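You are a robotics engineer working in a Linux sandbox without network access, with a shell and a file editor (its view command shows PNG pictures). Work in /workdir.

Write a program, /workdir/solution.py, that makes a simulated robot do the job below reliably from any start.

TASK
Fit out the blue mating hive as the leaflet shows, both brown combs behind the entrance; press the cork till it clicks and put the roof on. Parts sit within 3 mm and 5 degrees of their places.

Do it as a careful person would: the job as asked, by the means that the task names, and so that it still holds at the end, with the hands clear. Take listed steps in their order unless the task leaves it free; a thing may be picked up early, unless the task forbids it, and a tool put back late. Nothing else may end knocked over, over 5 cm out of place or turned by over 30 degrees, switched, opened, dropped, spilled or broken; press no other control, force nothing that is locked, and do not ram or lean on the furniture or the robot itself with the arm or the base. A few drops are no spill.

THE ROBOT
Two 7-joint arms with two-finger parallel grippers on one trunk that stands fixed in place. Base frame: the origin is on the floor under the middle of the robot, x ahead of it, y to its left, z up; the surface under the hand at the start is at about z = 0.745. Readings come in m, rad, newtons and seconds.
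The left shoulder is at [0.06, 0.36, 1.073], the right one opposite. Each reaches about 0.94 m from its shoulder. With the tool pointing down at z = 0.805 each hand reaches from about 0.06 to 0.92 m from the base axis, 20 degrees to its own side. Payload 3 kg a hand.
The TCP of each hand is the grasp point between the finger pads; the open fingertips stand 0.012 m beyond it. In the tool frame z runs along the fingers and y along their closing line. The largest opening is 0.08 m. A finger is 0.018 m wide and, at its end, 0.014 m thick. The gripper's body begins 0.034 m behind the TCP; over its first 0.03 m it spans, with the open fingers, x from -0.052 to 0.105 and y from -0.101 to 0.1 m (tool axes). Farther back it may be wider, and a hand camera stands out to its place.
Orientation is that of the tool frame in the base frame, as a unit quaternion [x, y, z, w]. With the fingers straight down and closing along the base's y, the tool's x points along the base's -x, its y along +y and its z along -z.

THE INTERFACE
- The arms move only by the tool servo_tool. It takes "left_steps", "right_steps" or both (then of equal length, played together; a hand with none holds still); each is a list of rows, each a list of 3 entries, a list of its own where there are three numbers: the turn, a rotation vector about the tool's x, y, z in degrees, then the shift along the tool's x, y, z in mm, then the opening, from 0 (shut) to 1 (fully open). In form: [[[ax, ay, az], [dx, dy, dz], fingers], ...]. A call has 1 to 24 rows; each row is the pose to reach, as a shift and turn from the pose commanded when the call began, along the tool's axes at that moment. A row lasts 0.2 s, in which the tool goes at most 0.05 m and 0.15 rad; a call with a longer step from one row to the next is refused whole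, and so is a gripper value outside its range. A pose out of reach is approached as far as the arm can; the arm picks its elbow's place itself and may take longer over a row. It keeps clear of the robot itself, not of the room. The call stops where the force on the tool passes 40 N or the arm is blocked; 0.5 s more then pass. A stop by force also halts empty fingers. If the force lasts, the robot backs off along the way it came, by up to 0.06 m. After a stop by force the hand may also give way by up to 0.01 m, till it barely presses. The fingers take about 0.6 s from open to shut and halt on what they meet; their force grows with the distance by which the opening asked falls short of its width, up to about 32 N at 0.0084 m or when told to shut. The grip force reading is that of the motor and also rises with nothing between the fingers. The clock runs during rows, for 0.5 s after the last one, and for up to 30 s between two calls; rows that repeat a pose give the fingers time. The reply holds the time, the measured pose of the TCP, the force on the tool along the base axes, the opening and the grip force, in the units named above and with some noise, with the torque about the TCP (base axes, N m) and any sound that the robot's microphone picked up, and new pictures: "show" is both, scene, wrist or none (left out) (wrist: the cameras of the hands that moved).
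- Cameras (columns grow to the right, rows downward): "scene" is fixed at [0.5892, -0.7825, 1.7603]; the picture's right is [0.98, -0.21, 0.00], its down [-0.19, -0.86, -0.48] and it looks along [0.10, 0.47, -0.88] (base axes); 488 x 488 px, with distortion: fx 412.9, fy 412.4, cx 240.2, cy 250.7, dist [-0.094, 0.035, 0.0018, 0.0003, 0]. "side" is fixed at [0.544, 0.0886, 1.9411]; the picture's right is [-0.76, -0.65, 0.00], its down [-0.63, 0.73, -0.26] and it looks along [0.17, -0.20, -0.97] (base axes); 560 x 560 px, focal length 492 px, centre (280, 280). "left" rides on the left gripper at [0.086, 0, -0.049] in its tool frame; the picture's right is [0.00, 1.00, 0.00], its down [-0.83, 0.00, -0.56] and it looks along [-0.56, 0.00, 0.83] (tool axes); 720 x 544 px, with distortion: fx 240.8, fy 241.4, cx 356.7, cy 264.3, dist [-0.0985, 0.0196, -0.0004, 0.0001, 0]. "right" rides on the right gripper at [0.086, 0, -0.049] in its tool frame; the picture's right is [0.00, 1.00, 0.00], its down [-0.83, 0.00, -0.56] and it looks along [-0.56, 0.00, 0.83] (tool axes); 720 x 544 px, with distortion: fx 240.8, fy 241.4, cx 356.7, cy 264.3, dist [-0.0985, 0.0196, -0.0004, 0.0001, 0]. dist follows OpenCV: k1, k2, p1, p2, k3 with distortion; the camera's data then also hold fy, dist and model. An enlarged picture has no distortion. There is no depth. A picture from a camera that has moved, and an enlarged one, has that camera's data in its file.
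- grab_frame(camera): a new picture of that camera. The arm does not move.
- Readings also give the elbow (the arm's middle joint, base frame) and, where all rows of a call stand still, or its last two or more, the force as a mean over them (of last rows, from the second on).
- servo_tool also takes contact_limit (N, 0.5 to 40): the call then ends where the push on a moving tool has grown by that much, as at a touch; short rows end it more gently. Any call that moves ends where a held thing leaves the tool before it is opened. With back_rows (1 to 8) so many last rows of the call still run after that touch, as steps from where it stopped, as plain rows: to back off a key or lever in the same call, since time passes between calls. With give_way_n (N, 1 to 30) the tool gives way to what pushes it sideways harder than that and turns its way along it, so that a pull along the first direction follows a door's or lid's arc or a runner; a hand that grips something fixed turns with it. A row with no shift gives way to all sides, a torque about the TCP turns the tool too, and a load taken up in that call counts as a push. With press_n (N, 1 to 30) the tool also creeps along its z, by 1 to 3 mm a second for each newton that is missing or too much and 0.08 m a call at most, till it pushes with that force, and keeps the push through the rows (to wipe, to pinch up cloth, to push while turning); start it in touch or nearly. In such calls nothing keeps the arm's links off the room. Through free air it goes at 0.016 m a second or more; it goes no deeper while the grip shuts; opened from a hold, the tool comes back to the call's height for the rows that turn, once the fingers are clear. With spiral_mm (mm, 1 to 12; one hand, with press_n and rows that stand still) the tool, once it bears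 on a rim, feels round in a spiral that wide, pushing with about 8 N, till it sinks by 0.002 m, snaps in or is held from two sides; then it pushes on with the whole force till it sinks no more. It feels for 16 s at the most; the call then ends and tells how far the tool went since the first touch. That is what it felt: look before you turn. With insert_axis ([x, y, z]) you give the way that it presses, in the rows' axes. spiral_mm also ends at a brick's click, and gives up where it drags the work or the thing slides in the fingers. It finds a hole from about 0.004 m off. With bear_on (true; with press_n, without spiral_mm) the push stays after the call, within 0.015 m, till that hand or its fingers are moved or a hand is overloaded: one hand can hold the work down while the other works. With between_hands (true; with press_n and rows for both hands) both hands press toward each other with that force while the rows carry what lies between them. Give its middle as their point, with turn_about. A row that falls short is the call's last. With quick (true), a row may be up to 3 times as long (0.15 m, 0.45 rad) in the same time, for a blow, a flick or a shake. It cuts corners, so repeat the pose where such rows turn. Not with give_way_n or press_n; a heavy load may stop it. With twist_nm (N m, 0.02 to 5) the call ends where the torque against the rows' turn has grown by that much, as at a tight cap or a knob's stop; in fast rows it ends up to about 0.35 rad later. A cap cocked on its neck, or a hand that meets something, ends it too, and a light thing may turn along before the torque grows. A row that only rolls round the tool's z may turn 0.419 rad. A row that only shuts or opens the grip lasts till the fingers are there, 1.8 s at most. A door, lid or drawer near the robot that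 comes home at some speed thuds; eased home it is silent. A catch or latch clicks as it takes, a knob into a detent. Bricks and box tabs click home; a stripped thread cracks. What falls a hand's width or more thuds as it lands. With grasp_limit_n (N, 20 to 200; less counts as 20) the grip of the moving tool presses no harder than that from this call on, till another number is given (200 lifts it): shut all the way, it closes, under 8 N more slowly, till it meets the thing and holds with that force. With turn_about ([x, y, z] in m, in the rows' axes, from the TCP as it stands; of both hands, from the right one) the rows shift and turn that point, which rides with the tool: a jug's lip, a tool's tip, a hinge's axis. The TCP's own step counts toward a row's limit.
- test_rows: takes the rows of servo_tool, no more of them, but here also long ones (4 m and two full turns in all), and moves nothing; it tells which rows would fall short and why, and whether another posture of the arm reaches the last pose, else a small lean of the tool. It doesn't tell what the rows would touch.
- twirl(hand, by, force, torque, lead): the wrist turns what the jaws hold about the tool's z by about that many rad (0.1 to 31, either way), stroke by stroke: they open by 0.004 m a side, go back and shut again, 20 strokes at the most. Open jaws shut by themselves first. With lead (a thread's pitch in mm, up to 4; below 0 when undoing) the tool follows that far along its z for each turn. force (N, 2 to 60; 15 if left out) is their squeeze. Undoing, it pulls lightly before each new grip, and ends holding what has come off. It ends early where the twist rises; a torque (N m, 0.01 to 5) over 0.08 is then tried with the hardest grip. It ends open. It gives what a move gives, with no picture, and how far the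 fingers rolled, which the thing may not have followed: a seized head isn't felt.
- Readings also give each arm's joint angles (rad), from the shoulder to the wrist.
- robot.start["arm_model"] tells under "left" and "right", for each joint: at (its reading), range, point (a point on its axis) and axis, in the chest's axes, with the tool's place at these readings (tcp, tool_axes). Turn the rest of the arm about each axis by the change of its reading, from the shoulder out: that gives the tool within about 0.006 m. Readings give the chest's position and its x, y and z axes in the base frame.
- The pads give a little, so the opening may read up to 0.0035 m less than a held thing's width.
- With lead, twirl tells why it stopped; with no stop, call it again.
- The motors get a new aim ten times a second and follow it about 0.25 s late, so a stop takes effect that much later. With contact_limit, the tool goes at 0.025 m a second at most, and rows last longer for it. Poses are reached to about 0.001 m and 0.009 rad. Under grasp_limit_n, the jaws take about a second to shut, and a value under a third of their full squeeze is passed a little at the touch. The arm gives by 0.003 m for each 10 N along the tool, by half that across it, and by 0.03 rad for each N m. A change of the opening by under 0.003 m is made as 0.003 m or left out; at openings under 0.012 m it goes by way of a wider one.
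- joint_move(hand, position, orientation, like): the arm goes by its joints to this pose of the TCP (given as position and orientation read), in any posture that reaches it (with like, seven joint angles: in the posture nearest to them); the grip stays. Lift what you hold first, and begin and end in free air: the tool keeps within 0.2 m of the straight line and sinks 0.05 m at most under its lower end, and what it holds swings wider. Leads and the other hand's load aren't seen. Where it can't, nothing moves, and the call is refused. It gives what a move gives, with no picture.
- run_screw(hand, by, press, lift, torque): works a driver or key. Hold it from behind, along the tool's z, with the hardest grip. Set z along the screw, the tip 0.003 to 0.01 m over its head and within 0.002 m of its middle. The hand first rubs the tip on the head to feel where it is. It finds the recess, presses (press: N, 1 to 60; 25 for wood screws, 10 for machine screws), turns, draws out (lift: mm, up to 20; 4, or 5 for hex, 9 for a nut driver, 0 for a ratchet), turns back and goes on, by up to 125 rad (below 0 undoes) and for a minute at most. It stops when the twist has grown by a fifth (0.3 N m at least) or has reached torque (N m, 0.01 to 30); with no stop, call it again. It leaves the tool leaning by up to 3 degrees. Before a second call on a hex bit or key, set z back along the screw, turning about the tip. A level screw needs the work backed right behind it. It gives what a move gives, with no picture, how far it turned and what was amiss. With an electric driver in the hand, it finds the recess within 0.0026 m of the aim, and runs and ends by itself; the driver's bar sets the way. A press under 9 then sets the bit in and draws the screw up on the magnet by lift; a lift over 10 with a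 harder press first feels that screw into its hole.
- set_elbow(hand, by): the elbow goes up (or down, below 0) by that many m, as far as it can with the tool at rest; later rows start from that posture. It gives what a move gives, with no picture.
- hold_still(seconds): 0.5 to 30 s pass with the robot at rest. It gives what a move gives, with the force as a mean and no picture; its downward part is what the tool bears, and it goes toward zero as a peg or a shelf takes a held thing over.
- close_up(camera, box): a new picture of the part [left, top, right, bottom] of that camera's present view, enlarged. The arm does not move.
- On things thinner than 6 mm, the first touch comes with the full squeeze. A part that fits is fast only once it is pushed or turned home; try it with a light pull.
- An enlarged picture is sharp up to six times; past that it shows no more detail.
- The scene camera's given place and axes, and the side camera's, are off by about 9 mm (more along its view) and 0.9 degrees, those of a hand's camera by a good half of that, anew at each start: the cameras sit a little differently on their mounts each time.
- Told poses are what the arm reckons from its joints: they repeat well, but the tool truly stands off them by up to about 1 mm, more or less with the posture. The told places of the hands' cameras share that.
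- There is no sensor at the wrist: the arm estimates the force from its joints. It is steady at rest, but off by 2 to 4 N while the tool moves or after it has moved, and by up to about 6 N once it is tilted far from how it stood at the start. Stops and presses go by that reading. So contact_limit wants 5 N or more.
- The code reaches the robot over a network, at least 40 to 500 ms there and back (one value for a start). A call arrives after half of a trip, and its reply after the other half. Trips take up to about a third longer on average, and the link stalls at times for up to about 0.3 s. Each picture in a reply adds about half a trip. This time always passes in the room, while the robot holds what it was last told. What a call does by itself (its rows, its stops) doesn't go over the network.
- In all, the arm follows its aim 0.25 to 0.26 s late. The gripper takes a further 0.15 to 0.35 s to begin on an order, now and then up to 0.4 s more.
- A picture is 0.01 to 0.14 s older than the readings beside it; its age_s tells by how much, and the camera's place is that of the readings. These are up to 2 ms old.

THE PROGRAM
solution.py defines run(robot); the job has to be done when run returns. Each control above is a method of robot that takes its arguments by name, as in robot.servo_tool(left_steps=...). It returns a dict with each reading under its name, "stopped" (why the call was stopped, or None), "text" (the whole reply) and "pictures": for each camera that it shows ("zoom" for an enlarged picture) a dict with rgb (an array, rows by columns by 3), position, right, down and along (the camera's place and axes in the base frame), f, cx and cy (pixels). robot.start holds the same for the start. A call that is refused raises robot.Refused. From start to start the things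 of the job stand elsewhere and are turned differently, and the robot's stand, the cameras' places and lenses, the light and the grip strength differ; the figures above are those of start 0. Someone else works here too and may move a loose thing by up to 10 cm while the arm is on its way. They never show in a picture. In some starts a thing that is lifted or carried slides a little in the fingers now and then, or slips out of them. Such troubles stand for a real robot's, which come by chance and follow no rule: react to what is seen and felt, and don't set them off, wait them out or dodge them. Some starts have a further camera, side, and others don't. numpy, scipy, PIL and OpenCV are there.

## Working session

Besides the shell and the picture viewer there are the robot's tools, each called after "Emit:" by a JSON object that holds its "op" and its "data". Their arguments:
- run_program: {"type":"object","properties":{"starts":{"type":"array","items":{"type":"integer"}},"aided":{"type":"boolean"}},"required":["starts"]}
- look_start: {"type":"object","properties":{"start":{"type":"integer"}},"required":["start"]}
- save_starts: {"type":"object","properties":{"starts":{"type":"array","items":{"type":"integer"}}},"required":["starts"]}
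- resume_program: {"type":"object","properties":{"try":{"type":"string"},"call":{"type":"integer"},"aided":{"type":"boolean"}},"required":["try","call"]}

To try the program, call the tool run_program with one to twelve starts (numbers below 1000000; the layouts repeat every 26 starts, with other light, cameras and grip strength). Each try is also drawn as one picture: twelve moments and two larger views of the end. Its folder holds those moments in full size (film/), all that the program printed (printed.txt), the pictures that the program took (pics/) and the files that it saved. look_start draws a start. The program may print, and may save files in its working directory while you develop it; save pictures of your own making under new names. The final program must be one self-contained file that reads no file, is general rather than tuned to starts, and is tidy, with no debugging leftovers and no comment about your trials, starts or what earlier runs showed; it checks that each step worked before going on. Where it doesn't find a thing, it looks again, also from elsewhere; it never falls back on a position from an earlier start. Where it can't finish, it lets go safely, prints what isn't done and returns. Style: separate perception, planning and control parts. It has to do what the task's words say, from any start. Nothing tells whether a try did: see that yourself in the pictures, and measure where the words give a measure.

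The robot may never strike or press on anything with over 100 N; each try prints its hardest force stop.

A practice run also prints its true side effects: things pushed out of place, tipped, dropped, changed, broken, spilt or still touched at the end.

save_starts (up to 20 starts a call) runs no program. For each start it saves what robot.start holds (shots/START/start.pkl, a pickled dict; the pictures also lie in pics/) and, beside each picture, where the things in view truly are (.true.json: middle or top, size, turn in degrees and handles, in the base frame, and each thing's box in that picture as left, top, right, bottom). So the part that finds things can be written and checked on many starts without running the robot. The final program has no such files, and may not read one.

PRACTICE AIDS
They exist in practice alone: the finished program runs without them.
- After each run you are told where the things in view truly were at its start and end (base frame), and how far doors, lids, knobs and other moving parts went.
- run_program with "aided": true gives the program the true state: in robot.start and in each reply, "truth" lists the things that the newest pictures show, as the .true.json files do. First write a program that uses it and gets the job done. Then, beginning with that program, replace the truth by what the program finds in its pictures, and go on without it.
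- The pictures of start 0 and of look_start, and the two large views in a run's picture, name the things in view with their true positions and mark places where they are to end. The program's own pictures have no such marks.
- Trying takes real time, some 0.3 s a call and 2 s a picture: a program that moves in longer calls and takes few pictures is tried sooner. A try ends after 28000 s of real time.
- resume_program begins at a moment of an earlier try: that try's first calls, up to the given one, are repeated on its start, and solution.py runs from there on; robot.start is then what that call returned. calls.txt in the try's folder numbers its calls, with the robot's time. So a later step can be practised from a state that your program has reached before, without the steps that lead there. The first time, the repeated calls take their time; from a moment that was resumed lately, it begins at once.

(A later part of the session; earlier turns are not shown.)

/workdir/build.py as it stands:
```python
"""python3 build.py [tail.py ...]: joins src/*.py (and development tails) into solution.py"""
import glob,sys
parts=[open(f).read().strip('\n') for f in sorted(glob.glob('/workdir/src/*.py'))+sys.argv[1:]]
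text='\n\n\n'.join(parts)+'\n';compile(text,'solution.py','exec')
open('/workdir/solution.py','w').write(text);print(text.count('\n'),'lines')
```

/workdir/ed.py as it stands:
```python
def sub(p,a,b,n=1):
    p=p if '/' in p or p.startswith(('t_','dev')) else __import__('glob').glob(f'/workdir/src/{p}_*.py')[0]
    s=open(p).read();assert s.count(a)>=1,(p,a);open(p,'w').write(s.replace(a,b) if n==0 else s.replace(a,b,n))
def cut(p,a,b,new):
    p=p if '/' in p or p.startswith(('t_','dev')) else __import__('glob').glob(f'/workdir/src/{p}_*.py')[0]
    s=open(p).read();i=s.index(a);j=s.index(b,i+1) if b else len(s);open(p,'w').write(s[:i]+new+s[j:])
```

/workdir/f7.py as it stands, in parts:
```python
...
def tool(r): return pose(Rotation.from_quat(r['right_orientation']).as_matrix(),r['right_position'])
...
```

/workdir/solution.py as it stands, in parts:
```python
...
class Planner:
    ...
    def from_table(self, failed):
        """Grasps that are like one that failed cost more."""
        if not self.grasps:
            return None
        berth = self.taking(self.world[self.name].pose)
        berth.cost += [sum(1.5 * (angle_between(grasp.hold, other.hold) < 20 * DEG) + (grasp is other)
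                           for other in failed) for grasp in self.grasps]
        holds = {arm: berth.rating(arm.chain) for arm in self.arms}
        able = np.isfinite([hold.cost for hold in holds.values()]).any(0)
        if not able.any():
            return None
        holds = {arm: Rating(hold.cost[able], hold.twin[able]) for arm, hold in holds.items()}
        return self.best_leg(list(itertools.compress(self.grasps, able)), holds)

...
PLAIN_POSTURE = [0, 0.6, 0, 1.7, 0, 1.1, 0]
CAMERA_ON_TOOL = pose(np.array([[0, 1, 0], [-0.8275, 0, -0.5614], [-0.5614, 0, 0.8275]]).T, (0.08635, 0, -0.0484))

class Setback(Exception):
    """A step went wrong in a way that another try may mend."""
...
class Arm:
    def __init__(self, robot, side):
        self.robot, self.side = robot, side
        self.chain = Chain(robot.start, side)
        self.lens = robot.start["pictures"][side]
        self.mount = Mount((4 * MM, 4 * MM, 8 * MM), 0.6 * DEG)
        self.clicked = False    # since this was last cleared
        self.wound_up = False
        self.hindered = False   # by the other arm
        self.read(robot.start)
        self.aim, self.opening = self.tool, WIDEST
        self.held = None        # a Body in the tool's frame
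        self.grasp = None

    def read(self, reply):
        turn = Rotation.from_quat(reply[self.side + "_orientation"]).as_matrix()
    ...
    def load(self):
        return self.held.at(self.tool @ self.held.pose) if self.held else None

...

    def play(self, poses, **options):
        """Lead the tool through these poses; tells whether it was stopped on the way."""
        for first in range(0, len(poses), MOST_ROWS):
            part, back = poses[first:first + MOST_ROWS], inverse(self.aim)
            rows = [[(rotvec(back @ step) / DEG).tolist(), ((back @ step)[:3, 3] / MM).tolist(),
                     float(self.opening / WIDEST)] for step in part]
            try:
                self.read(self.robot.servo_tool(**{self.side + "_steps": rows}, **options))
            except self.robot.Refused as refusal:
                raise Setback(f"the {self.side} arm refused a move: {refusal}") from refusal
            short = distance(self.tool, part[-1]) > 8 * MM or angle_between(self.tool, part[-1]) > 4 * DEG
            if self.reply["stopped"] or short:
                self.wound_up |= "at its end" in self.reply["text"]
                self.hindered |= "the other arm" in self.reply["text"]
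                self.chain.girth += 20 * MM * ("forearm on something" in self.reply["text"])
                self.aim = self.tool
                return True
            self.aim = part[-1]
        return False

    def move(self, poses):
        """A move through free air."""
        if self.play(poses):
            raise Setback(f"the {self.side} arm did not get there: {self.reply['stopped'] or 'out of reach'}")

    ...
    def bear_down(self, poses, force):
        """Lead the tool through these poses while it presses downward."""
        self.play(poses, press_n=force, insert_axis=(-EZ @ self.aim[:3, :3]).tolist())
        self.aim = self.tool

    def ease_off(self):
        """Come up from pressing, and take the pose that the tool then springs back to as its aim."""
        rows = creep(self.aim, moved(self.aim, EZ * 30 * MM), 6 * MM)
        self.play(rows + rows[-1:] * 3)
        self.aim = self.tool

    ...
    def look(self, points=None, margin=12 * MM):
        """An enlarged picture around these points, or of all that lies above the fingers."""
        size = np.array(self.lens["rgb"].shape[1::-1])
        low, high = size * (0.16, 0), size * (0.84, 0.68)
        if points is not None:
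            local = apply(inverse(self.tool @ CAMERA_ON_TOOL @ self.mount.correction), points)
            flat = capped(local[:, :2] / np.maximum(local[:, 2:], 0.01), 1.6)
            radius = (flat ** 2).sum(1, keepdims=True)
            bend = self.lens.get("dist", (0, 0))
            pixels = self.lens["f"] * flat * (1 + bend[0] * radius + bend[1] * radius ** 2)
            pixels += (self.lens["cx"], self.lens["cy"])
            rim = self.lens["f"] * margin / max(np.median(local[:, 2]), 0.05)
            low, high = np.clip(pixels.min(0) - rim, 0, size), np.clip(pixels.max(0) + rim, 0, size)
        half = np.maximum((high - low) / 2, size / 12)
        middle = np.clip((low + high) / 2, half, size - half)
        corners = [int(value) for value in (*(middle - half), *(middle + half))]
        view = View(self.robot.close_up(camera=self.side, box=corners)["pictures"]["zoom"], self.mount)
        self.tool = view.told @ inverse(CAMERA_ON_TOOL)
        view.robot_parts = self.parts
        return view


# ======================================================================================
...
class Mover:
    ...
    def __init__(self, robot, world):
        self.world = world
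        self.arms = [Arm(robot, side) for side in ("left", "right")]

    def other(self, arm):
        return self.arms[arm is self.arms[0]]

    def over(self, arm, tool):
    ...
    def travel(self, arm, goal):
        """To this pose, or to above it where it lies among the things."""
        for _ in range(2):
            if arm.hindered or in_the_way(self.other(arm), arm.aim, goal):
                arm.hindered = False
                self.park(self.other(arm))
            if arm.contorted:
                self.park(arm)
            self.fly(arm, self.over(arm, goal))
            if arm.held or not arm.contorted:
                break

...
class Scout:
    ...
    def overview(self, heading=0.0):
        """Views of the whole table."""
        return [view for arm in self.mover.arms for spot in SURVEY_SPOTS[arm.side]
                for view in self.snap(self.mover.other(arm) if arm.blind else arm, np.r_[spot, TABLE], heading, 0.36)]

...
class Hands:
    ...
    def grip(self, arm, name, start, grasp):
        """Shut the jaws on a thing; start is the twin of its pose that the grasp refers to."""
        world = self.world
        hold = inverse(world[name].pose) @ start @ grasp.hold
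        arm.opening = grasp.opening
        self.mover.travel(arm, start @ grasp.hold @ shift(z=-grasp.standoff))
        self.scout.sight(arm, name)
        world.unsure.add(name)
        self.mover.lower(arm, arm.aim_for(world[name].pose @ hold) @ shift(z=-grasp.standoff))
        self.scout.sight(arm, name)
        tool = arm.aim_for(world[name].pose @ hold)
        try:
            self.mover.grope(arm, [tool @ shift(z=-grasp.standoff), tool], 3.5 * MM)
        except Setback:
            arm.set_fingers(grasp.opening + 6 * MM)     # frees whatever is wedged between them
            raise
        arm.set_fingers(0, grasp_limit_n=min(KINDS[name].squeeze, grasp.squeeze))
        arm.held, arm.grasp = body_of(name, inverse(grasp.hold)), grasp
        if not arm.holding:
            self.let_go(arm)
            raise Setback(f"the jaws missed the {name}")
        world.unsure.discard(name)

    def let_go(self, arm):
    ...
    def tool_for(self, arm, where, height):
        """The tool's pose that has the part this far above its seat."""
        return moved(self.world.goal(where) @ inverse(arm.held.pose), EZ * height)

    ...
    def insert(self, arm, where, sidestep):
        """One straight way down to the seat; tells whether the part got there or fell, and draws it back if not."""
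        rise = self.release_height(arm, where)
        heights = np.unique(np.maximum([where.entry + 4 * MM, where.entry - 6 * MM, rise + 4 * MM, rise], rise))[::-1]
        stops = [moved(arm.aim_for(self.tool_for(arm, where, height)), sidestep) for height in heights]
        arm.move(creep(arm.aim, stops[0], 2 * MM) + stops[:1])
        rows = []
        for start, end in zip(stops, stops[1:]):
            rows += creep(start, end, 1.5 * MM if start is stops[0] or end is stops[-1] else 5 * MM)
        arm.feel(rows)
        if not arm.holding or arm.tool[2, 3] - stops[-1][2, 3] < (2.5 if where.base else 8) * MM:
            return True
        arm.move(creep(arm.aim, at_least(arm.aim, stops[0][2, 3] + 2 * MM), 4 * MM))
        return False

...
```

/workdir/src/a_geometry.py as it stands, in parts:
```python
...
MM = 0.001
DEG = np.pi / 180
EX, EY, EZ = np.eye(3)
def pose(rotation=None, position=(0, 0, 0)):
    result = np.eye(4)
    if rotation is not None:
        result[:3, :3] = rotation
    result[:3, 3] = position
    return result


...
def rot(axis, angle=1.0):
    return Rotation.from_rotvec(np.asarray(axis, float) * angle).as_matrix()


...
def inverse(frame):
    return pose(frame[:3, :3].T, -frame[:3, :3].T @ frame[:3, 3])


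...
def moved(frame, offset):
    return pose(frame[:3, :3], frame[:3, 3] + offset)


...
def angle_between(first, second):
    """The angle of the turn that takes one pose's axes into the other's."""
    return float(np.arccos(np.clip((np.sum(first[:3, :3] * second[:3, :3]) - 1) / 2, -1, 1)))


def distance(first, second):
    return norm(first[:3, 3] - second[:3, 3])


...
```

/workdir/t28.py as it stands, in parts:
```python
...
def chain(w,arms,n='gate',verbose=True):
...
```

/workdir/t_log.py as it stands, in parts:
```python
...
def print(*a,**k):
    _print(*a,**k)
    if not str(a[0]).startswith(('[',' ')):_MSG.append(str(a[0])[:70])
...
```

```bash
cd /workdir; cat src/g3_pushes.py | sed -n '1,149p'; sed -n '/^class Kind/,/^KINDS/p' src/b_models.py; sed -n '/^KINDS/,/^def body_of/p' src/b_models.py | head -70
```

```text
# ======================================================================================
# Planning, part 4: pressing on things and moving them along the table
# ======================================================================================

TELLING_PARTS = ("feeder", "excluder", "yellow frame 1", "gate", "inner cover", "cell holder", "cork", "roof")


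def fingertip_poses(arm, relief, point):
    """Tool poses that set the shut fingertips on a point, and their costs."""
    slants = [(0, 0), (10, 0), *itertools.product((20, 30, 40, 48, 54), (0, -25, 25))]
    bearing = arm.chain.bearing(point)
    directions = [rot(EZ, bearing + aside * DEG) @ rot(EY, -lean * DEG) @ -EZ for lean, aside in slants]
    tools = np.array([tool_pose(point, heading * DEG, direction)
                      for direction in directions for heading in range(0, 360, 15)])
    tips = apply_all(tools, finger_solid(0).points)
    lowest = tips[..., 2] < tips[..., 2].min(1, keepdims=True) + 0.5 * MM
    tools[:, :3, 3] += point - (tips * lowest[..., None]).sum(1) / lowest.sum(1, keepdims=True)
    high = tools.copy()
    high[:, 2, 3] = HIVE_TOP + 0.085
    able = arm.chain.reaches(tools, relief) & arm.chain.reaches(high) & (relief.gripper_rise(tools, 0, 1) < 3 * MM)
    tight = relief.gripper_rise(tools, 0, 6) > 5 * MM
    return tools, np.where(able, arm.chain.strain(tools) + 2 * tight, np.inf)


def fingertip_pose(arms, relief, point):
    """The arm and the tool pose that best set the shut fingertips on a point."""
    options = [(costs.min(), arm, tools[costs.argmin()]) for arm in arms
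               for tools, costs in [fingertip_poses(arm, relief, point)]]
    cost, arm, tool = min(options, key=lambda option: option[0])
    if np.isinf(cost):
        raise Setback("no hand can get at it")
    return arm, tool


def way_into_reach(arms, body, least=0.0):
    """The arm nearest to a thing, and the way toward it that brings the thing into easy reach."""
    arm = min(arms, key=lambda arm: arm.chain.span(body.middle))
    return arm, -rot(EZ, arm.chain.bearing(body.middle)) @ EX * max(arm.chain.span(body.middle) - EASY_SPAN, least)


def slides_freely(world, name, way):
    body = world[name]
    path = poses_at(moved(body.pose, EZ * 3 * MM), np.linspace(0.1, 1, 10)[:, None] * way)
    points = apply_all(path, body.solid.skin(body.solid.radius / 8))
    return least_gap(points, world.without(name, *world.riders(name))) > 0


def headings_of(world):
    """Directions all round, among them those along and across the rack."""
    rack = yaw_of(world["frame board"].pose) if "frame board" in world.bodies else 0
    return rack + np.arange(0, 360, 15) * DEG


def ways_out(world, arm, name, lengths):
    """The ways along which a thing can slide to a handier place, and the cost of each place; the best first."""
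    middle, relief = world[name].middle, Relief(world.without(name, *world.riders(name)))
    ways = np.array([rot(EZ, heading) @ EX * length for heading in headings_of(world) for length in lengths])
    costs = awkwardness(relief, arm, middle + ways)
    good = ((costs < awkwardness(relief, arm, middle) - 0.3)
            & (world.overhang(middle + ways) < max(world.overhang(middle), -10 * MM)))
    order = [k for k in np.argsort(costs) if good[k] and slides_freely(world, name, ways[k])]
    return ways[order], costs[order]


def leading_spots(body, way):
    """Points on a thing's top, a little short of the edge that goes ahead along this way."""
    points = body.middle + np.arange(0, body.solid.radius, 4 * MM)[:, None] * unit(way)
    points[:, 2] = Relief([body]).under(points)
    on_top = points[body.solid.gaps(apply(inverse(body.pose), points), 5 * MM) < 1 * MM]
    return on_top[np.argsort(np.abs(np.arange(len(on_top)) - (len(on_top) - 6)))[:11:2]]


def plan_drag(world, arms, name):
    """The arm, its pose for pressing on a thing's top, and the way along which the thing is to trail it; or None."""
    relief, others = Relief(world.without()), Relief(world.without(name, *world.riders(name)))
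    arm, straight = way_into_reach(arms, world[name], 25 * MM)
    for way in [straight] if KINDS[name].lid else ways_out(world, arm, name, (0.03, 0.06, 0.1, 0.15))[0][:12]:
        for point in leading_spots(world[name], way):
            tools, costs = fingertip_poses(arm, relief, point)
            for share in (0.25, 0.5, 0.75, 1):
                able = np.flatnonzero(np.isfinite(costs))
                onward = shift(*share * way) @ tools[able]
                if len(able):
                    costs[able[(others.gripper_rise(onward, 0, 3) > 0) | ~arm.chain.reaches(onward, others)]] = np.inf
            if np.isfinite(costs.min()):
                return arm, tools[costs.argmin()], way
    return None


def plan_centring(world, name):
    """A spot on a seated part's top and the way to slide it, if the part lies off the middle of its seat."""
    body, seat = world[name], world.goal(LEAFLET[name])
    way, angle = offset_of(name, body.pose, seat)
    if way < 1.7 * MM and angle < 3 * DEG:
        return None
    now = min(twins_of(name, body.pose), key=lambda twin: angle_between(twin, seat))
    spots = body.solid.high * [(0, share, 1) for share in ((-0.6, 0.6) if angle > 2.5 * DEG else (0,))]
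    ways = (apply(seat, spots) - apply(now, spots)) * (1, 1, 0)
    best = np.linalg.norm(ways, axis=1).argmax()
    return apply(now, spots[best]), ways[best]


def trouble_with(world, arms, at):
    """How hard the parts that are still to come would be to fit with the hive at this pose."""
    trial, total = world.copy(), 0.0
    trial.put("hive", at)
    for name, where in LEAFLET.items():
        if name in TELLING_PARTS and name in trial.bodies and trial.bases.get(name) != where.base:
            planner, start = Planner(trial, arms, name, where), trial[name].pose
            if KINDS[name].lid:
                start = moved(start, way_into_reach(arms, trial[name])[1])
            total += min(planner.onward(start), planner.endings.min() + 2 * REGRASP_COST, 50)
        trial.put(name, trial.goal(where))
        trial.bases[name] = where.base
    return total


def hive_moves(world, arms):
    """For each of some turns, the roomiest pose in reach that the hive can be slid to; the easiest first."""
    hive, others = world["hive"], world.without("hive", *world.riders("hive"))
    drawn = [body.at(moved(body.pose, way_into_reach(arms, body)[1])) for body in others if KINDS[body.name].lid]
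    relief, later = Relief(others), Relief(others + drawn)
    rim = hive.solid.skin(6 * MM)
    rim = rim[(rim[:, 2] < 5 * MM) & (np.abs(rim[:, :2]) > (0.11, 0.055)).any(1)] * (1, 1, 0)
    spots, moves = world.table_spots(), []
    for turn in np.array([0, -20, 20, -45, 45, -70, 70, -100, 100]) * DEG:
        poses = poses_at(pose(rot(EZ, yaw_of(hive.pose) + turn)), spots)
        rims = apply_all(poses, rim)
        room = later.room(rims, 2 * MM).min(1)
        costs = (4 * remoteness(arms, spots) + 3 * ramp(room, 60 * MM, 0) + abs(turn)
                 + 3 * np.linalg.norm(spots - hive.pose[:3, 3], axis=1) + 9 * (room < 8 * MM))
        costs[world.overhang(rims).max(1) > 40 * MM] = np.inf
        for k in np.argsort(costs)[:min(np.isfinite(costs).sum(), 40)]:
            path = np.array([between(hive.pose, poses[k], share) for share in np.linspace(0.1, 1, 16)])
            if relief.under(apply_all(path, rim), 2).max() < TABLE + 2 * MM:
                moves.append((costs[k], poses[k]))
                break
    return [at for _, at in sorted(moves, key=lambda move: move[0])]


def plan_hive_move(world, arms, failed):
    """The leg that slides the hive to where the job is plainly easier, or None."""
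    least, best = trouble_with(world, arms, world["hive"].pose) - REGRASP_COST, None
    for at in hive_moves(world, arms)[:6]:
        trouble = trouble_with(world, arms, at) + angle_between(at, world["hive"].pose)
        leg = Planner(world, arms, "hive", Place(None, at)).from_table(failed) if trouble < least else None
        if leg:
            least, best = trouble, leg
    return best
class Kind:
    solid: Solid
    colour: str = None      # by which it can be found in any pose
    spins: int = 1          # equal turns about z that leave it, and its sites, as they were
    sites: list = ()
    rests: tuple = (EZ,)    # its own directions that may point up when it is set down
    brinks: tuple = ()      # those that point up where, let go, it falls into the first of its rests
    flats: tuple = (EZ,)    # those that point up where it shows level faces to find it by
    on_table: bool = False  # always stands upright on the bare table
    lid: bool = False       # hides its seat from the camera
    flips: bool = False     # is the same upside down
    squeeze: float = 200    # the hardest grip that it may be given, in N

    @property
    def least_support(self):
        """How well pictures have to bear it out; the plain outline of a lid is easily met by chance."""
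        return 0.62 if self.lid else 0.38


def frame_kind(colour, comb_half):
    sites = [Site((0, 0, 72), EX, 18), Site((0, 25, 72), EX, 18, 1.5), Site((0, 46, 72), EX, 18, 2.5),
             Site((4, 54, 72), EZ, 12, 3), Site((-4, 54, 72), EZ, 12, 3)]
    return Kind(frame_solid(colour, comb_half), colour, 2, sites, rests=(unit((0, 66, 9.5)),), flats=(EX,))


BROWN_COMB, YELLOW_FRAME = frame_kind("brown", 8.5), frame_kind("yellow", 1)

KINDS = {
KINDS = {
    "hive": Kind(hive_solid(), on_table=True, rests=(), sites=[
        site for side in (-1, 1) for site in (*(Site((x, side * 53.85, 91), EY, 11.7) for x in (-79, -15, 17)),
                                              Site((side * 115.25, 0, 89), EX, 7.5, 1),
                                              Site((0, side * 57.35, 99), EY, 4.7, 2))]),
    "frame board": Kind(frame_board_solid(), on_table=True),
    "roof board": Kind(Solid([box((-135, 135), (-145, 145), (0, 12), "wood")]), spins=2, on_table=True),
    "feeder": Kind(feeder_solid(), "orange", 2, [
        Site((23.5, 0, 77), EX, 3), Site((0, 45, 77), EY, 3, 1),
        *(Site((0, y, z), EX, 50, 1) for y in (0, 32) for z in (12, 42, 74))], rests=(EZ, EY)),
    "fondant": Kind(Solid([rounded((-17.7, 17.7), (-39, 39), (0, 66), 5, "white")]), "white", 2, [
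        Site((0, 0, 58), EX, 36), Site((0, 29, 33), EX, 36, 1), Site((7, 0, 33), EZ, 66, 1),
        *(Site((0, y, 54), EX, 36, 1) for y in (-29, 29))], rests=(EZ, EY), flips=True, squeeze=20),
    "excluder": Kind(Solid([box((-2, 2), (-47, 47), (0, 84), "green")]), "green", 2, [
        Site((0, 0, 76), EX, 4), *(Site((0, 40, z), EX, 4, 2) for z in (42, 76))], rests=(), flats=(), flips=True),
    "brown comb 1": BROWN_COMB, "brown comb 2": BROWN_COMB,
    "yellow frame 1": YELLOW_FRAME, "yellow frame 2": YELLOW_FRAME, "yellow frame 3": YELLOW_FRAME,
    "gate": Kind(Solid([box((-20, 20), (-2, 2), (0, 52), "red"), bevelled((-8, 8), (-19, -1.9), (36, 52), 2, "red")]),
                 "red", 1, [Site((0, -12.5, 45), EX, 16, step=7.5),
                            Site((0, 0, 8), EY, 4, 1), Site((0, -8.5, 44), EY, 21, 1),
                            *(Site((0, 0, z), EX, 40, 0.5) for z in (12, 28, 42)),
                            *(Site((x, 0, 18), EY, 4, 1) for x in (-13, 13)),
                            *(Site((x, 0, 26), EZ, 52, 1.5) for x in (-13, 13))],
                 rests=(rot(EX, -65 * DEG) @ EZ, -EY), flats=(),
                 brinks=(unit((0, 0.03, 1)), unit((0.47, 0.85, 0.24)), unit((-0.47, 0.85, 0.24)))),
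    "inner cover": Kind(cover_solid(), sites=[Site((1, 0, 14), EY, 14), Site((18, 0, 14), EY, 14, 1)], lid=True),
    "cell holder": Kind(Solid([turned([(2, 0), (3.6, 2.2), (4.5, 5.5), (5, 12), (5, 21)], "wax"),
                               turned([(5.2, 21), (5.2, 30)], "cup"), turned([(12, 30), (12, 33)], "purple"),
                               turned([(7, 33), (7, 45), (6, 46)], "purple")]), "purple", ROUND,
                        [Site((0, 0, 43.5), EX, 14, step=90), Site((0, 0, 41), EX, 14, 0.3, step=7.5),
                         Site((0, 0, 41), EX, 14, 2.3, 4.4, 7.5), Site((0, 0, 31.5), EX, 24, 3)],
                        rests=(rot(EY, 74 * DEG) @ EZ,), flats=()),
    "cork": Kind(Solid([turned([(8.7, 0), (10.2, 5), (10.2, 11)], "cork"),
                        turned([(14.9, 11), (14.9, 24.5), (13.4, 26)], "cork")]), None, ROUND,
                 [Site((0, 0, 19), EX, 29.8), Site((0, 0, 5), EX, 20.4, 2)], rests=(EZ, EX), flats=(EZ, -EZ)),
    "roof": Kind(Solid([box((-127.2, 127.2), (-68, 68), (0, 43), "grey"), box((-128, 128), (-69, 69), (43, 44), "tin"),
                        bevelled((-45, 45), (-8, 8), (43.9, 63), 3, "handle")]), None, 2,
                 [Site((0, 0, 53), EY, 16), Site((18, 0, 53), EY, 16, 1.5)], lid=True),
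}


@dataclass(eq=False)
class Place:
    """Where a part goes: what it goes into (None for the open table) and its pose there."""
    base: str
    seat: np.ndarray
    entry: float = 0.0      # how far above its seat the part meets the narrowest spot
    drop: float = 2 * MM    # how far it may slide into its seat by itself
    roomy: bool = False     # the seat's walls don't centre the part
    wide: tuple = (0, 0, 0)  # how far it keeps to the side, in the base's axes, on its way down to that spot


def place(base, position_mm, entry_mm, drop_mm, turn=None):
    return Place(base, pose(turn, np.multiply(position_mm, MM)), entry_mm * MM, drop_mm * MM)


# The leaflet's steps.
LEAFLET = {
    "feeder": place("hive", (FEEDER_X, 0, 8), 86.5, 4),
    "fondant": replace(place("feeder", (0, 0, 4), 80, 45), roomy=True),
    "excluder": place("hive", (EXCLUDER_X, 0, 8), 77.2, 18),
    "brown comb 1": place("hive", (SLOTS_X[1], 0, 16), 18, 19),
    "brown comb 2": place("hive", (SLOTS_X[2], 0, 16), 18, 19),
    "yellow frame 1": place("hive", (SLOTS_X[0], 0, 16), 18, 19),
    "yellow frame 2": place("hive", (SLOTS_X[3], 0, 16), 18, 19),
    "yellow frame 3": place("hive", (SLOTS_X[4], 0, 16), 18, 19),
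    "gate": replace(place("hive", (ENTRANCE_X, -62, 8), 31.2, 16), wide=-2.5 * MM * EY),
    "inner cover": place("hive", (0, 0, 94.5), 5.5, 2),
    "cell holder": place("inner cover", (ENTRANCE_X, 0, -24), 30, 10),
    "cork": place("inner cover", (FEEDER_X, 0, -5), 11, 2),
```

```bash
cd /workdir; cat src/g4_tight.py; cat t50.py mkres.py | cut -c1-220
```

```text
# ======================================================================================
# Planning, part 5: drawing a part out of a tight spot by a rough grasp, and setting it down
# ======================================================================================

DRAW = 60 * MM      # this far the part is drawn back along the fingers before it is lifted
SURE_DRAW = 4.0     # a rough grasp that costs more is the last resort


def rough_grasps(body, turn):
    """Grasps with the tool turned like this, by which the jaws would shut on two opposite spots of a thing."""
    solid, into = body.solid, inverse(turn) @ body.pose
    skin = apply(into, solid.skin(solid.radius / 20))
    sturdy = Solid(piece for piece in solid.pieces if piece.material not in DELICATE)
    delicate = sturdy.gaps(solid.skin(solid.radius / 20), 1 * MM) > 0.5 * MM
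    tips = np.vstack([apply(into, solid.skin(solid.radius / 4))[:, ::2] + (0, depth * MM) for depth in (0, 5)])
    tips = np.unique(np.round(tips / (2 * MM)), axis=0) * 2 * MM
    aside, behind = np.abs(skin[:, 0] - tips[:, :1]), tips[:, 1:] - skin[:, 2]
    lane = (aside < 9.5 * MM) & (behind > -1 * MM)
    pad = (aside < 6.5 * MM) & (behind > 2.5 * MM) & (behind < 18 * MM)
    for k in np.flatnonzero(pad.any(1)):
        low, high = skin[lane[k], 1].min(), skin[lane[k], 1].max()
        touched = [pad[k] & (np.abs(skin[:, 1] - end) < 1.2 * MM) for end in (low, high)]
        if touched[0].any() and touched[1].any() and 2 * MM < high - low < 60 * MM:
            spots = [skin[side] for side in touched]
            skew = norm((spots[0].mean(0) - spots[1].mean(0))[::2]) / (high - low)
            if skew < 0.5:
                hold = inverse(into) @ shift(tips[k, 0], (low + high) / 2, tips[k, 1] - 11.8 * MM)
                shallow = ramp(tips[k, 1] - max(spot[:, 2].min() for spot in spots), 9 * MM, 3 * MM)
                gently = delicate[touched[0] | touched[1]].any()
                yield Grasp(hold, high - low, high - low + 7 * MM, 4 * skew + 2 * shallow + 5 * gently, DRAW, 1.0,
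                            20 if gently else 200)


@functools.lru_cache(maxsize=None)
def slabs_of(*pieces):
    """Boxes that hold these pieces and all behind them: the low and the high corner across, and the front."""
    slabs = []
    for piece in pieces:
        skin, extent = Solid([piece]).skin(2 * MM), -np.inf
        for front in np.arange(piece.points[:, 2].max(), piece.points[:, 2].min() + 0.1 * MM, -4 * MM):
            part = skin[skin[:, 2] > front - 4.1 * MM, :2]
            if np.ptp(part, axis=0).sum() > extent + 3 * MM:
                slabs.append([None, None, front])
                extent = np.ptp(part, axis=0).sum()
            slabs[-1][:2] = part.min(0), part.max(0)
    return slabs


class Shaft:
    """How deep the gripper, turned one way, can come in along its fingers, at each place across them."""
    CELL, HALF = np.array([1, 2]) * MM, np.array([230, 130])
    ACROSS = (np.stack(np.indices(2 * HALF), -1) - HALF) * CELL

    def __init__(self, turn, obstacles):
        self.into, fingers = inverse(turn), finger_solid(0).pieces
        depths = ((TABLE - turn[2, 3] - self.ACROSS @ turn[2, :2]) / turn[2, 2]).astype(np.float32)
        local = apply(self.into, obstacles)
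        np.minimum.at(depths, self.cells(local), local[:, 2].astype(np.float32))
        self.palm, *self.fingers = (functools.reduce(np.minimum, (self.sunk(depths, *slab) for slab in slabs_of(*part)))
                                    for part in (PALM.pieces, fingers[:3], fingers[3:]))

    def cells(self, local):
        cells = np.clip(np.rint(local[..., :2] / self.CELL).astype(int) + self.HALF, 0, 2 * self.HALF - 1)
        return cells[..., 0], cells[..., 1]

    def sunk(self, depths, low, high, front):
        low, high = np.floor(low / self.CELL).astype(int), np.ceil(high / self.CELL).astype(int)
        return np.roll(cv2.erode(depths, np.ones(high - low + 1), anchor=(0, 0)), -low, (0, 1)) - front

    def free(self, points, opening, margin=0.0):
        """Whether the TCP can come to these points, also if it is off by the margin."""
        result = True
        for aside in {-margin, margin}:
            local = apply(self.into, points) + (aside, 0, 0.5 * MM + margin / 2)
            spread = np.multiply.outer(opening / 2, EY)
            for depths, offset in ((self.palm, 0), (self.fingers[0], -spread), (self.fingers[1], spread)):
                result = result & (depths[self.cells(local + offset)] > local[..., 2])
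        return result


class Nook:
    """The surroundings of a thing that is hard to get at, and the ways in which the nearest tool may be turned."""

    def __init__(self, world, arms, name, failed):
        self.body = body = world[name]
        others = world.without(name, *world.riders(name))
        self.relief, self.arm = Relief(others), min(arms, key=lambda arm: arm.chain.span(body.middle))
        self.others = [other for other in others if norm(other.middle - body.middle) < other.solid.radius + 0.25]
        skins = np.vstack([np.empty((0, 3)), *(apply(other.pose, other.solid.skin(3 * MM)) for other in self.others)])
        self.obstacles = skins[(np.linalg.norm(skins - body.middle, axis=1) < 0.25) & (skins[:, 2] > TABLE + 4 * MM)]
        turns = np.array([tool_pose(body.middle, heading) @ pose(rot(EY, lean))
                          for heading in headings_of(world) for lean in np.arange(-42, 43, 6) * DEG])
        self.turns = [(turn, strain + 2 * sum(angle_between(turn, body.pose @ old.hold) < 20 * DEG for old in failed))
                      for turn, strain in zip(turns, self.arm.chain.strain(turns)) if strain < np.inf]

    def can_come(self, tool, opening, *onward):
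        """Whether the arm can come down behind this pose, and reach it and the further ones."""
        back = tool @ shift(z=-DRAW)
        return (self.relief.gripper_rise(back[None], opening, 1)[0] <= 0
                and self.arm.chain.reaches(np.array([at_least(back, CARRY_LEVEL), tool, *onward]), self.relief).all())

    def can_draw(self, grasp):
        """Whether the thing has room to come out along the fingers, and to be lifted from there."""
        body = self.body
        tools = np.array([body.pose @ grasp.hold @ shift(z=-back) for back in np.linspace(0, DRAW, 5)])
        load = apply(inverse(grasp.hold), body.solid.skin(body.solid.radius / 8))
        return (self.relief.rise(tools[-1:], load, 2)[0] <= 0 and self.can_come(tools[0], grasp.opening)
                and least_gap(apply_all(tools[1:], load), self.others) > -2 * MM)


def plan_drawing_out(world, arms, name, failed):
    """The best rough grasp of a thing, as a leg with no place to go to; or None."""
    nook, body, legs = Nook(world, arms, name, failed), world[name], []
    for turn, strain in nook.turns:
        grasps = list(rough_grasps(body, turn))
        if grasps:
            shaft, points = Shaft(turn, nook.obstacles), apply(body.pose, [grasp.hold[:3, 3] for grasp in grasps])
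            widths, openings = np.array([(grasp.width, grasp.opening) for grasp in grasps]).T
            free = shaft.free(points, widths) & shaft.free(points, openings)
            costs = strain + 2 * ~shaft.free(points, openings, 2 * MM)
            legs += [Leg(grasps[k].cost + costs[k], nook.arm, grasps[k], body.pose, None) for k in np.flatnonzero(free)]
    return next((leg for leg in sorted(legs, key=lambda leg: leg.cost) if nook.can_draw(leg.grasp)), None)


@dataclass
class Shove:
    """A push with the side of a fingertip, or of both: the tool's pose behind the thing, and its way from there."""
    cost: float
    arm: object
    tool: np.ndarray
    opening: float
    way: np.ndarray


def shoves_along(nook, turn, ways, costs):
    """The best few pushes of a thing along these ways with the tool turned like this."""
    body, radius, step = nook.body, nook.body.solid.radius, 2 * MM
    skin = apply(body.pose, body.solid.skin(2 * MM))
    shaft, touching = Shaft(turn, nook.obstacles), Shaft(turn, skin)
    which, aside, height, finger = (grid.ravel() for grid in np.meshgrid(
        np.arange(len(ways)), np.linspace(-0.75, 0.75, 19), np.array([2, 6, 10]) * MM, (-1, 0, 1)))
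    ahead, left, lengths = unit(ways)[which], np.cross(EZ, unit(ways))[which], np.linalg.norm(ways, axis=1)[which]
    closing, openings = turn[:3, 1], WIDEST * np.abs(finger)
    costs = (costs[which] + 4 * np.abs(aside) + height / (6 * MM) + 0.5 * np.abs(finger)
             + 3 * np.abs((ahead @ closing) * (left @ closing)))
    tips = np.r_[body.middle[:2], skin[:, 2].min() + 9 * MM * norm(turn[:2, 2])] + height[:, None] * EZ
    lanes = (tips + radius * aside[:, None] * left - 11.8 * MM * turn[:3, 2]
             - (WIDEST / 2 + 7.5 * MM) * finger[:, None] * closing)

    def free(depths, chosen, along, margin):
        points = lanes[chosen, None] + along[..., None] * ahead[chosen, None]
        return depths.free(points, openings[chosen, None], margin)
    chosen = np.flatnonzero(free(shaft, slice(None), np.zeros(1), 0)[:, 0])
    run_up = np.arange(-radius - 30 * MM, 0, step)
    first = (~free(touching, chosen, run_up, 1.5 * MM)).argmax(1) - 2
    chosen, starts = chosen[first >= 0], run_up[first[first >= 0]]
    along = starts[:, None] + np.linspace(0, 1, 22) * (lengths[chosen, None] + 2 * step)
    costs = costs[chosen] + np.where(free(shaft, chosen, along, 0).all(1), 0, np.inf)
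    costs += 1.5 * ~free(shaft, chosen, along, 2.5 * MM).all(1)
    for k in np.argsort(costs)[:min(np.isfinite(costs).sum(), 3)]:
        start, end = lanes[chosen[k]] + along[k, [0, -1], None] * ahead[chosen[k]]
        yield Shove(costs[k], nook.arm, pose(turn[:3, :3], start), openings[chosen[k]], end - start)


def plan_shove(world, arms, name, failed):
    """The best push of a thing into more room, or None."""
    nook, best = Nook(world, arms, name, failed), None
    ways, costs = ways_out(world, nook.arm, name, (0.02, 0.045, 0.08))
    for turn, strain in sorted(nook.turns, key=lambda option: option[1]):
        hopeful = costs + strain < (best.cost if best else np.inf)
        for shove in shoves_along(nook, turn, ways[hopeful], costs[hopeful] + strain) if hopeful.any() else ():
            if (not best or shove.cost < best.cost) and nook.can_come(
                    shove.tool, shove.opening, moved(shove.tool, shove.way)):
                best = shove
    return best


def plan_clearing(world, arms, name, failed):
    """A neighbour without which a thing could be drawn or pushed out, and a leg that lifts it; or None."""
    def way_to(other):
        return norm(world[other].middle - world[name].middle)
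    loose = [other for other in world.bodies if other in LEAFLET and other != name and world.root(other) != "hive"
             and KINDS[other].rests and not KINDS[other].lid and way_to(other) < 0.16]
    for other in sorted(loose, key=way_to)[:3]:
        trial, lift = world.copy(), Planner(world, arms, other, LEAFLET[other]).lifting()
        trial.take(other)
        leg = lift and plan_drawing_out(trial, arms, name, failed)
        if lift and ((leg and leg.cost <= SURE_DRAW) or plan_shove(trial, arms, name, failed)):
            return other, lift
    return None


def tippings(kind, load, tool):
    """Turns of a part in the hand: for each one, how the part would come to rest if it were let go like that."""
    yield np.eye(4), np.eye(4)
    for up in kind.rests:
        whole = pose(align(load.pose[:3, :3] @ up, EZ))
        turns = np.array([between(np.eye(4), whole, share) for share in np.linspace(0, 1, 19)])
        turns = turns[np.flatnonzero(np.r_[True, lean_of(turns[1:] @ tool) < 36 * DEG])[-1]:]
        heights = -apply_all(turns, load.corners - load.middle)[..., 2].min(1)
        if angle_between(turns[0], np.eye(4)) > 20 * DEG and (np.diff(heights) < 0).all():
            yield turns[0], whole


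def plan_setting_down(planner, arm):
    """The tool's pose that sets the part in the hand down where, and tipped as, it can best be taken on from."""
    load, options, rated = arm.load, [], []
    for k, (tip, rest) in enumerate(tippings(planner.kind, load, arm.tool)):
        for turn in (pose(rot(EZ, yaw)) for yaw in np.arange(0, 360, 30) * DEG):
            resting = (turn @ rest @ load.pose)[:3, :3]
            for at, cost in level_poses(planner.world, planner.relief, [arm], load.solid, resting):
                landed = load.at(at)
                let_go = pose((turn @ tip @ load.pose)[:3, :3], landed.middle) @ shift(*-load.solid.centre)
                tool = set_down(load.solid, let_go, landed.corners[:, 2].min() + 1.5 * MM) @ inverse(arm.held.pose)
                rise = max(float(planner.relief.gripper_rise(tool[None], arm.grasp.opening, 1)[0]), 0)
                cost += min(arm.chain.strain(tool[None])[0], 9) + rise / (2 * MM) + 2 * (k > 0)
                options.append((cost, at, moved(tool, EZ * rise)))
    for cost, at, tool in sorted(options, key=lambda option: option[0]):
        if arm.chain.reaches(np.array([tool, at_least(tool, CARRY_LEVEL)]), planner.relief).all():
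            taking = planner.costs(planner.taking(at))
            if (taking + planner.endings).min() < REGRASP_COST:
                return tool
            rated.append((cost + min((taking + planner.detours).min(), 60), tool))
    if not rated:
        raise Setback(f"there is no room to set the {load.name} down")
    return min(rated, key=lambda option: option[0])[1]
from dev import *
S=pickle.load(open('runs/039_start60/snaps.pkl','rb'))['gate']
V,ms=runlog('039_start60',186,230)
class R: start=dict(S['start'])
import copy
R.start['pictures']={k:dict(v,rgb=np.zeros(v['rgb'])) for k,v in S['start']['pictures'].items()}
for a in S['arms']:R.start.update(a['reply'])
R.start['text']=''
A=[Arm(R,h) for h in('left','right')]
for n in (198,219):
    w=V[n].world;w.table=S['table'];P=Planner(w,A,'gate',LEAFLET['gate']);t=time.time()
    print(n,show(w['gate'].pose),w['gate'].pose[:3,1],'endings',P.endings.min(1),'taking',P.costs(P.taking(w['gate'].pose)).min(1),'detours',P.detours.min(1))
    print('draw',plan_drawing_out(w,A,'gate',[]),'shove',plan_shove(w,A,'gate',[]))
    print('trouble',trouble_with(w,A,w['hive'].pose),[ (show(at),round(trouble_with(w,A,at),1)) for at in hive_moves(w,A)[:6]],time.time()-t)
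S0=pickle.load(open('runs/039_start60/snaps.pkl','rb'))['feeder'];w=World();w.bodies={k:body_of(k,T) for k,T in S0['poses'].items()};w.bases=S0['bases'];w.table=S0['table']
print({k:(b.middle*1000).round().tolist() for k,b in w.bodies.items() if KINDS[k].on_table or KINDS[k].lid})
print('start trouble',trouble_with(w,A,w['hive'].pose),[ (show(at),round(trouble_with(w,A,at),1),showleg(Planner(w,A,'hive',Place(None,at)).from_table([]))) for at in hive_moves(w,A)[:6]])
"""python3 mkres.py RUN STEP [LAST] [more tails]: builds solution.py to resume at that step"""
import sys,glob,pickle,base64,os,json
import numpy as np
run,step=sys.argv[1:3];last=sys.argv[3] if len(sys.argv)>3 else 'roof'
d=glob.glob(f'runs/{run}*')[0];s=pickle.load(open(d+'/snaps.pkl','rb'))[step]
def plain(x):
    if isinstance(x,dict): return {k:plain(v) for k,v in x.items()}
    if isinstance(x,(list,tuple,set)): return [plain(v) for v in x]
    if isinstance(x,np.ndarray): return x.tolist()
    if isinstance(x,np.generic): return x.item()
    return x
open('t_res.py','w').write(f'''
_S={plain(s)!r}
_N[0]=_S['n']
def _init3(self,robot):
    st=dict(_S['start'],text='')
    for a in _S['arms']: st.update(a['reply'])
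    for p in st['pictures'].values(): p['rgb']=np.zeros(p['rgb'],np.uint8)
    robot.start=st;_init2(self,robot)
    for a,b in zip(self.mover.arms,_S['arms']): a.mount.error=np.array(b['error']);a.aim=np.array(b['aim']);a.opening=b['opening']
    w=self.world;w.bodies={{n:body_of(n,np.array(T)) for n,T in _S['poses'].items()}};w.bases=dict(_S['bases']);w.unsure=set(_S['unsure']);self.done=list(_S['done']);w.mark_table()
    if 'table' in _S: w.table=np.array(_S['table'])
Job.__init__=_init3
Scout.survey=Job.prepare=lambda self:None
_names=list(LEAFLET);_todo=_names[_names.index({step!r}):_names.index({last!r})+1]
_step=Job.step
Job.step=lambda self,name:_step(self,name) if name in _todo else True
''')
os.system('python3 build.py t_all.py t_log.py t_res.py '+' '.join(sys.argv[4:]));print('resume',os.path.basename(d),'call',s['n'])
```

```bash
cd /workdir; python3 - <<'E'
from ed import *
sub('h','''CAMERA_ON_TOOL = pose(np.array([[0, 1, 0], [-0.8275, 0, -0.5614], [-0.5614, 0, 0.8275]]).T, (0.08635, 0, -0.0484))''',
'''CAMERA_ON_TOOL = pose(rot(EY, -34.155 * DEG) @ rot(EZ, 90 * DEG), (0.08635, 0, -0.0484))''')
sub('h','''        self.robot, self.side = robot, side
''','''        self.robot, self.side, self.fellow = robot, side, None
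''')
cut('h','            short = distance(self.tool','    def move(self','''            self.aim, text = part[-1], self.reply["text"]
            if self.reply["stopped"] or not self.arrived:
                self.wound_up |= "at its end" in text
                self.hindered |= "the other arm" in text
                self.chain.girth += 20 * MM * ("forearm on something" in text)
                self.aim = self.tool
                if "on the row's line" in text:
                    self.aim_here(min(part, key=lambda step: distance(step, self.tool)))
                elif "the measured one" in text:
                    self.fellow.read(self.reply)
                    self.fellow.aim = self.fellow.tool
                return True
        return False

    def aim_here(self, turn):
        """Take the tool's place for the commanded one."""
        self.aim = pose(turn[:3, :3], self.tool[:3, 3])

''')
sub('h','''    def play(self''','''    @property
    def arrived(self):
        return distance(self.tool, self.aim) < 8 * MM and angle_between(self.tool, self.aim) < 4 * DEG

    def play(self''')
sub('h','''insert_axis=(-EZ @ self.aim[:3, :3]).tolist())
        self.aim = self.tool''','''insert_axis=(-EZ @ self.aim[:3, :3]).tolist())
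        self.aim_here(poses[-1])''')
sub('h','''        self.play(rows + rows[-1:] * 3)
        self.aim = self.tool''','''        self.play(rows + rows[-1:] * 3)
        self.aim_here(rows[-1])''')
sub('h','take the pose that the tool then springs back to as its aim','take the place that the tool then springs back to as its aim')
sub('h','''        view.robot_parts = self.parts
''','''        view.robot_parts = self.parts
        if distance(self.tool, self.aim) > 2.5 * MM:
            self.aim_here(self.aim)
''')
sub('h','''        self.grasp = None
''','''        self.grasp = None
        self.source = None      # the pose that the held thing was taken from
''')
sub('i','''        self.arms = [Arm(robot, side) for side in ("left", "right")]

    def other(self, arm):
        return self.arms[arm is self.arms[0]]
''','''        self.arms = left, right = Arm(robot, "left"), Arm(robot, "right")
        left.fellow, right.fellow = right, left
''')
sub('i','self.mover.other(arm)','arm.fellow',0)
sub('i','self.other(arm)','arm.fellow',0)
sub('j','''        if not arm.holding or arm.tool[2, 3] - stops[-1][2, 3] < (2.5 if where.base else 8) * MM:''',
'''        if not arm.holding or arm.tool[2, 3] - self.tool_for(arm, where, rise)[2, 3] < (2.5 if where.base else 8) * MM:''')
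sub('j','''            raise Setback(f"the jaws missed the {name}")
''','''            raise Setback(f"the jaws missed the {name}")
        arm.source = arm.load.pose
''')
sub('g4','''    if not rated:
        raise Setback(f"there is no room to set the {load.name} down")
    return min(rated, key=lambda option: option[0])[1]''','''    back = moved(arm.source, EZ * 1 * MM) @ inverse(arm.held.pose)
    return min(rated, key=lambda option: option[0])[1] if rated else back''')
sub('g4','''it can best be taken on from."""''','''it can best be taken on from.

    Where there is no room for it, it goes back to where it came from.
    """''')
sub('g2','''        berth.cost += [sum(1.5 * (angle_between(grasp.hold, other.hold) < 20 * DEG) + (grasp is other)
                           for other in failed) for grasp in self.grasps]''','''        berth.cost += [1.5 * sum(angle_between(grasp.hold, other.hold) < 20 * DEG for other in failed) ** 2
                       + failed.count(grasp) for grasp in self.grasps]''')
E
grep -n "other(" src/*.py t_log.py; grep -n "^def rot" -A8 src/a_geometry.py; python3 build.py t_log.py; python3 -c "
import solution as s,numpy as np;print(s.CAMERA_ON_TOOL.round(5))"; awk '/=========== fondant/{p=1} p' runs/040_start66/printed.txt | grep -E "locate fondant|from_table|^fondant|draw|drag|shove|slide" | cut -c1-110 | sed -n '14,44p'; grep -h "commanded pose" runs/0*/printed.txt | sed -E 's/.*reply//; s/[0-9]+/N/g; s/left hand|right hand/H/g; s/ F \[.*//' | cut -c1-150 | sort | uniq -c | sort -rn | head
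```

```text
35:def rot(axis, angle=1.0):
36-    return Rotation.from_rotvec(np.asarray(axis, float) * angle).as_matrix()
37-
38-
39:def rotvec(rotation):
40-    return Rotation.from_matrix(rotation[:3, :3]).as_rotvec()
41-
42-
43-def inverse(frame):
44-    return pose(frame[:3, :3].T, -frame[:3, :3].T @ frame[:3, 3])
45-
46-
47-def apply(frame, points):
3215 lines
[[ 0.   -0.83 -0.56  0.09]
 [ 1.    0.    0.    0.  ]
 [ 0.   -0.56  0.83 -0.05]
 [ 0.    0.    0.    1.  ]]
[120 1048s] locate fondant 0.00    
[120 1057s] locate fondant 0.00    
[132 1118s] locate fondant 0.30  [ 678. -245.  793.] yaw 4 
[136 1144s] locate fondant 0.00    
[142 1173s] locate fondant 0.00    
[150 1215s] locate fondant 0.00    
[150 1222s] locate fondant 0.36  [1003. -161.  791.] yaw 154 
[155 1253s] locate fondant 0.41  [1103. -151.  783.] yaw 165 
[161 1275s] locate fondant 0.00    
[161 1279s] locate fondant 0.00    
[172 1320s] locate fondant 0.40  [ 680. -257.  804.] yaw -9 
[176 1338s] locate fondant 0.00    
[182 1365s] locate fondant 0.00    
[190 1406s] locate fondant 0.00    
[190 1414s] locate fondant 0.39  [1004. -178.  794.] yaw 163 
[195 1442s] locate fondant 0.00    
[201 1461s] locate fondant 0.00    
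[208 1504s] locate fondant 0.41  [1044. -164.  790.] yaw 7 
[208 1504s] from_table -> NONE
[208 1506s] drag fondant
[208 1514s] drag fondant
[208 1544s] drag fondant
fondant: no hand can get at it
[219 1611s] locate fondant 0.59  [1036. -162.  792.] yaw 12 
[223 1629s] locate fondant 0.53  [1041. -168.  790.] yaw 15 
[229 1647s] locate fondant 0.45  [1039. -168.  793.] yaw 14 
[236 1674s] locate fondant 0.49  [1038. -169.  793.] yaw 17 
[236 1674s] from_table -> NONE
[236 1675s] drag fondant
[236 1683s] drag fondant
[236 1717s] drag fondant
    274  stopped in row N (H): the force on the tool changed by as much as was asked; the commanded pose now lies on the row's line, as far along as the tool 
     23  stopped in row N (H): the held thing left the tool; the commanded pose is now the measured one stopped in row N (H): the held thing left the tool; th
      9  stopped in row N (H): the held thing left the tool; the commanded pose is now the measured one heard: thud | stopped in row N (H): the held thing lef
      8 yellow frame N: the right arm did not get there: stopped in row N (H): the held thing left the tool; the commanded pose is now the measured one
      6  stopped in row N (H): the arm was blocked (forearm on something outside); the commanded pose is now the measured one the right forearm leant on somet
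      5 stopped stopped in row N (H): the force on the tool changed by as much as was asked; the commanded pose now lies on the row's line, as far along as th
      4 fondant: the right arm did not get there: stopped in row N (H): the held thing left the tool; the commanded pose is now the measured one
      4 feeder: the right arm did not get there: stopped in row N (H): the held thing left the tool; the commanded pose is now the measured one
      3 gate: the right arm did not get there: stopped in row N (H): the held thing left the tool; the commanded pose is now the measured one
      3 brown comb N: the right arm did not get there: stopped in row N (H): the held thing left the tool; the commanded pose is now the measured one
```

```bash
cd /workdir; cat > t55.py <<'E'
import pickle,sys,re,numpy as np,glob,os
np.set_printoptions(suppress=True,linewidth=200,precision=0)
tot=0
for run in sorted(glob.glob('runs/03[4-9]*')+glob.glob('runs/04*')):
    if not os.path.exists(run+'/joints.pkl'):continue
    tot+=1
    J={n:(t,a) for n,c,t,a in pickle.load(open(run+'/joints.pkl','rb'))};g=None;step=None;L=open(run+'/printed.txt').read()
    for l in L.split('\n'):
        if m:=re.match(r'\[(\d+) .*step =+ ([a-z 123]+) \[',l):step=m[2]
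        if m:=re.match(r'\[(\d+) \w+\] grip ->',l):g=int(m[1])
        m=re.match(r'\[(\d+) .*reply .*row (\d+) \((left|right) hand\): the held thing left',l)
        if m and g in J:
            n=int(m[1]);k=int(m[3]=='right');p0=np.array(J[g][1][k][0]);p=np.array(J[n][1][k][0])
            print(run[5:],step,'calls',n-g,'row',m[2],'dt %.1f'%(J[n][0]-J[g][0]),'moved',(p-p0)*1000,'thud' in l,'OK' if 'fitted out' in L else 'FAIL')
print(tot)
E
python3 t55.py
```

```text
035_start26 feeder calls 2 row 5 dt 4.8 moved [  9. 134. 135.] False FAIL
035_start30 cork calls 2 row 5 dt 4.1 moved [ 46. 163.  97.] True OK
036_start14 yellow frame 2 calls 1 row 9 dt 2.4 moved [-0.  1. 93.] False FAIL
036_start14 cell holder calls 318 row 4 dt 1035.9 moved [  3.  51. 287.] True FAIL
036_start15 brown comb 2 calls 1 row 9 dt 2.4 moved [-0.  1. 96.] False FAIL
036_start15 brown comb 2 calls 1 row 9 dt 2.3 moved [-1. -1. 92.] False FAIL
036_start15 cell holder calls 73 row 17 dt 252.4 moved [ -1. 164. 198.] True FAIL
036_start19 cork calls 101 row 9 dt 267.3 moved [ -31. -202.  224.] True FAIL
036_start24 yellow frame 1 calls 1 row 5 dt 1.4 moved [ 0.  0. 17.] False OK
036_start24 yellow frame 1 calls 1 row 6 dt 1.6 moved [-0. -1. 23.] False OK
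037_start40 yellow frame 2 calls 1 row 7 dt 2.4 moved [-1.  0. 53.] False OK
037_start40 yellow frame 2 calls 10 row 6 dt 22.0 moved [-107.  309.   21.] False OK
037_start40 roof calls 1 row 8 dt 2.5 moved [ 1.  1. 75.] False OK
037_start49 fondant calls 2 row 15 dt 6.2 moved [-19. 362. 106.] True FAIL
037_start49 gate calls 3 row 9 dt 9.1 moved [ 52. 155. 106.] True FAIL
040_start63 gate calls 1 row 7 dt 1.7 moved [ 0. -0. 32.] False OK
040_start64 feeder calls 1 row 10 dt 2.3 moved [  0.   1. 101.] False OK
040_start66 fondant calls 1 row 10 dt 2.4 moved [  0.   0. 101.] False FAIL
040_start66 fondant calls 2 row 18 dt 7.1 moved [ 72. 403. 106.] False FAIL
040_start70 brown comb 2 calls 1 row 6 dt 2.0 moved [-0. -0. 28.] False FAIL
040_start70 gate calls 3 row 4 dt 10.4 moved [  20. -329.  145.] True FAIL
040_start71 feeder calls 1 row 10 dt 2.8 moved [ -1.  -0. 107.] False OK
68
```

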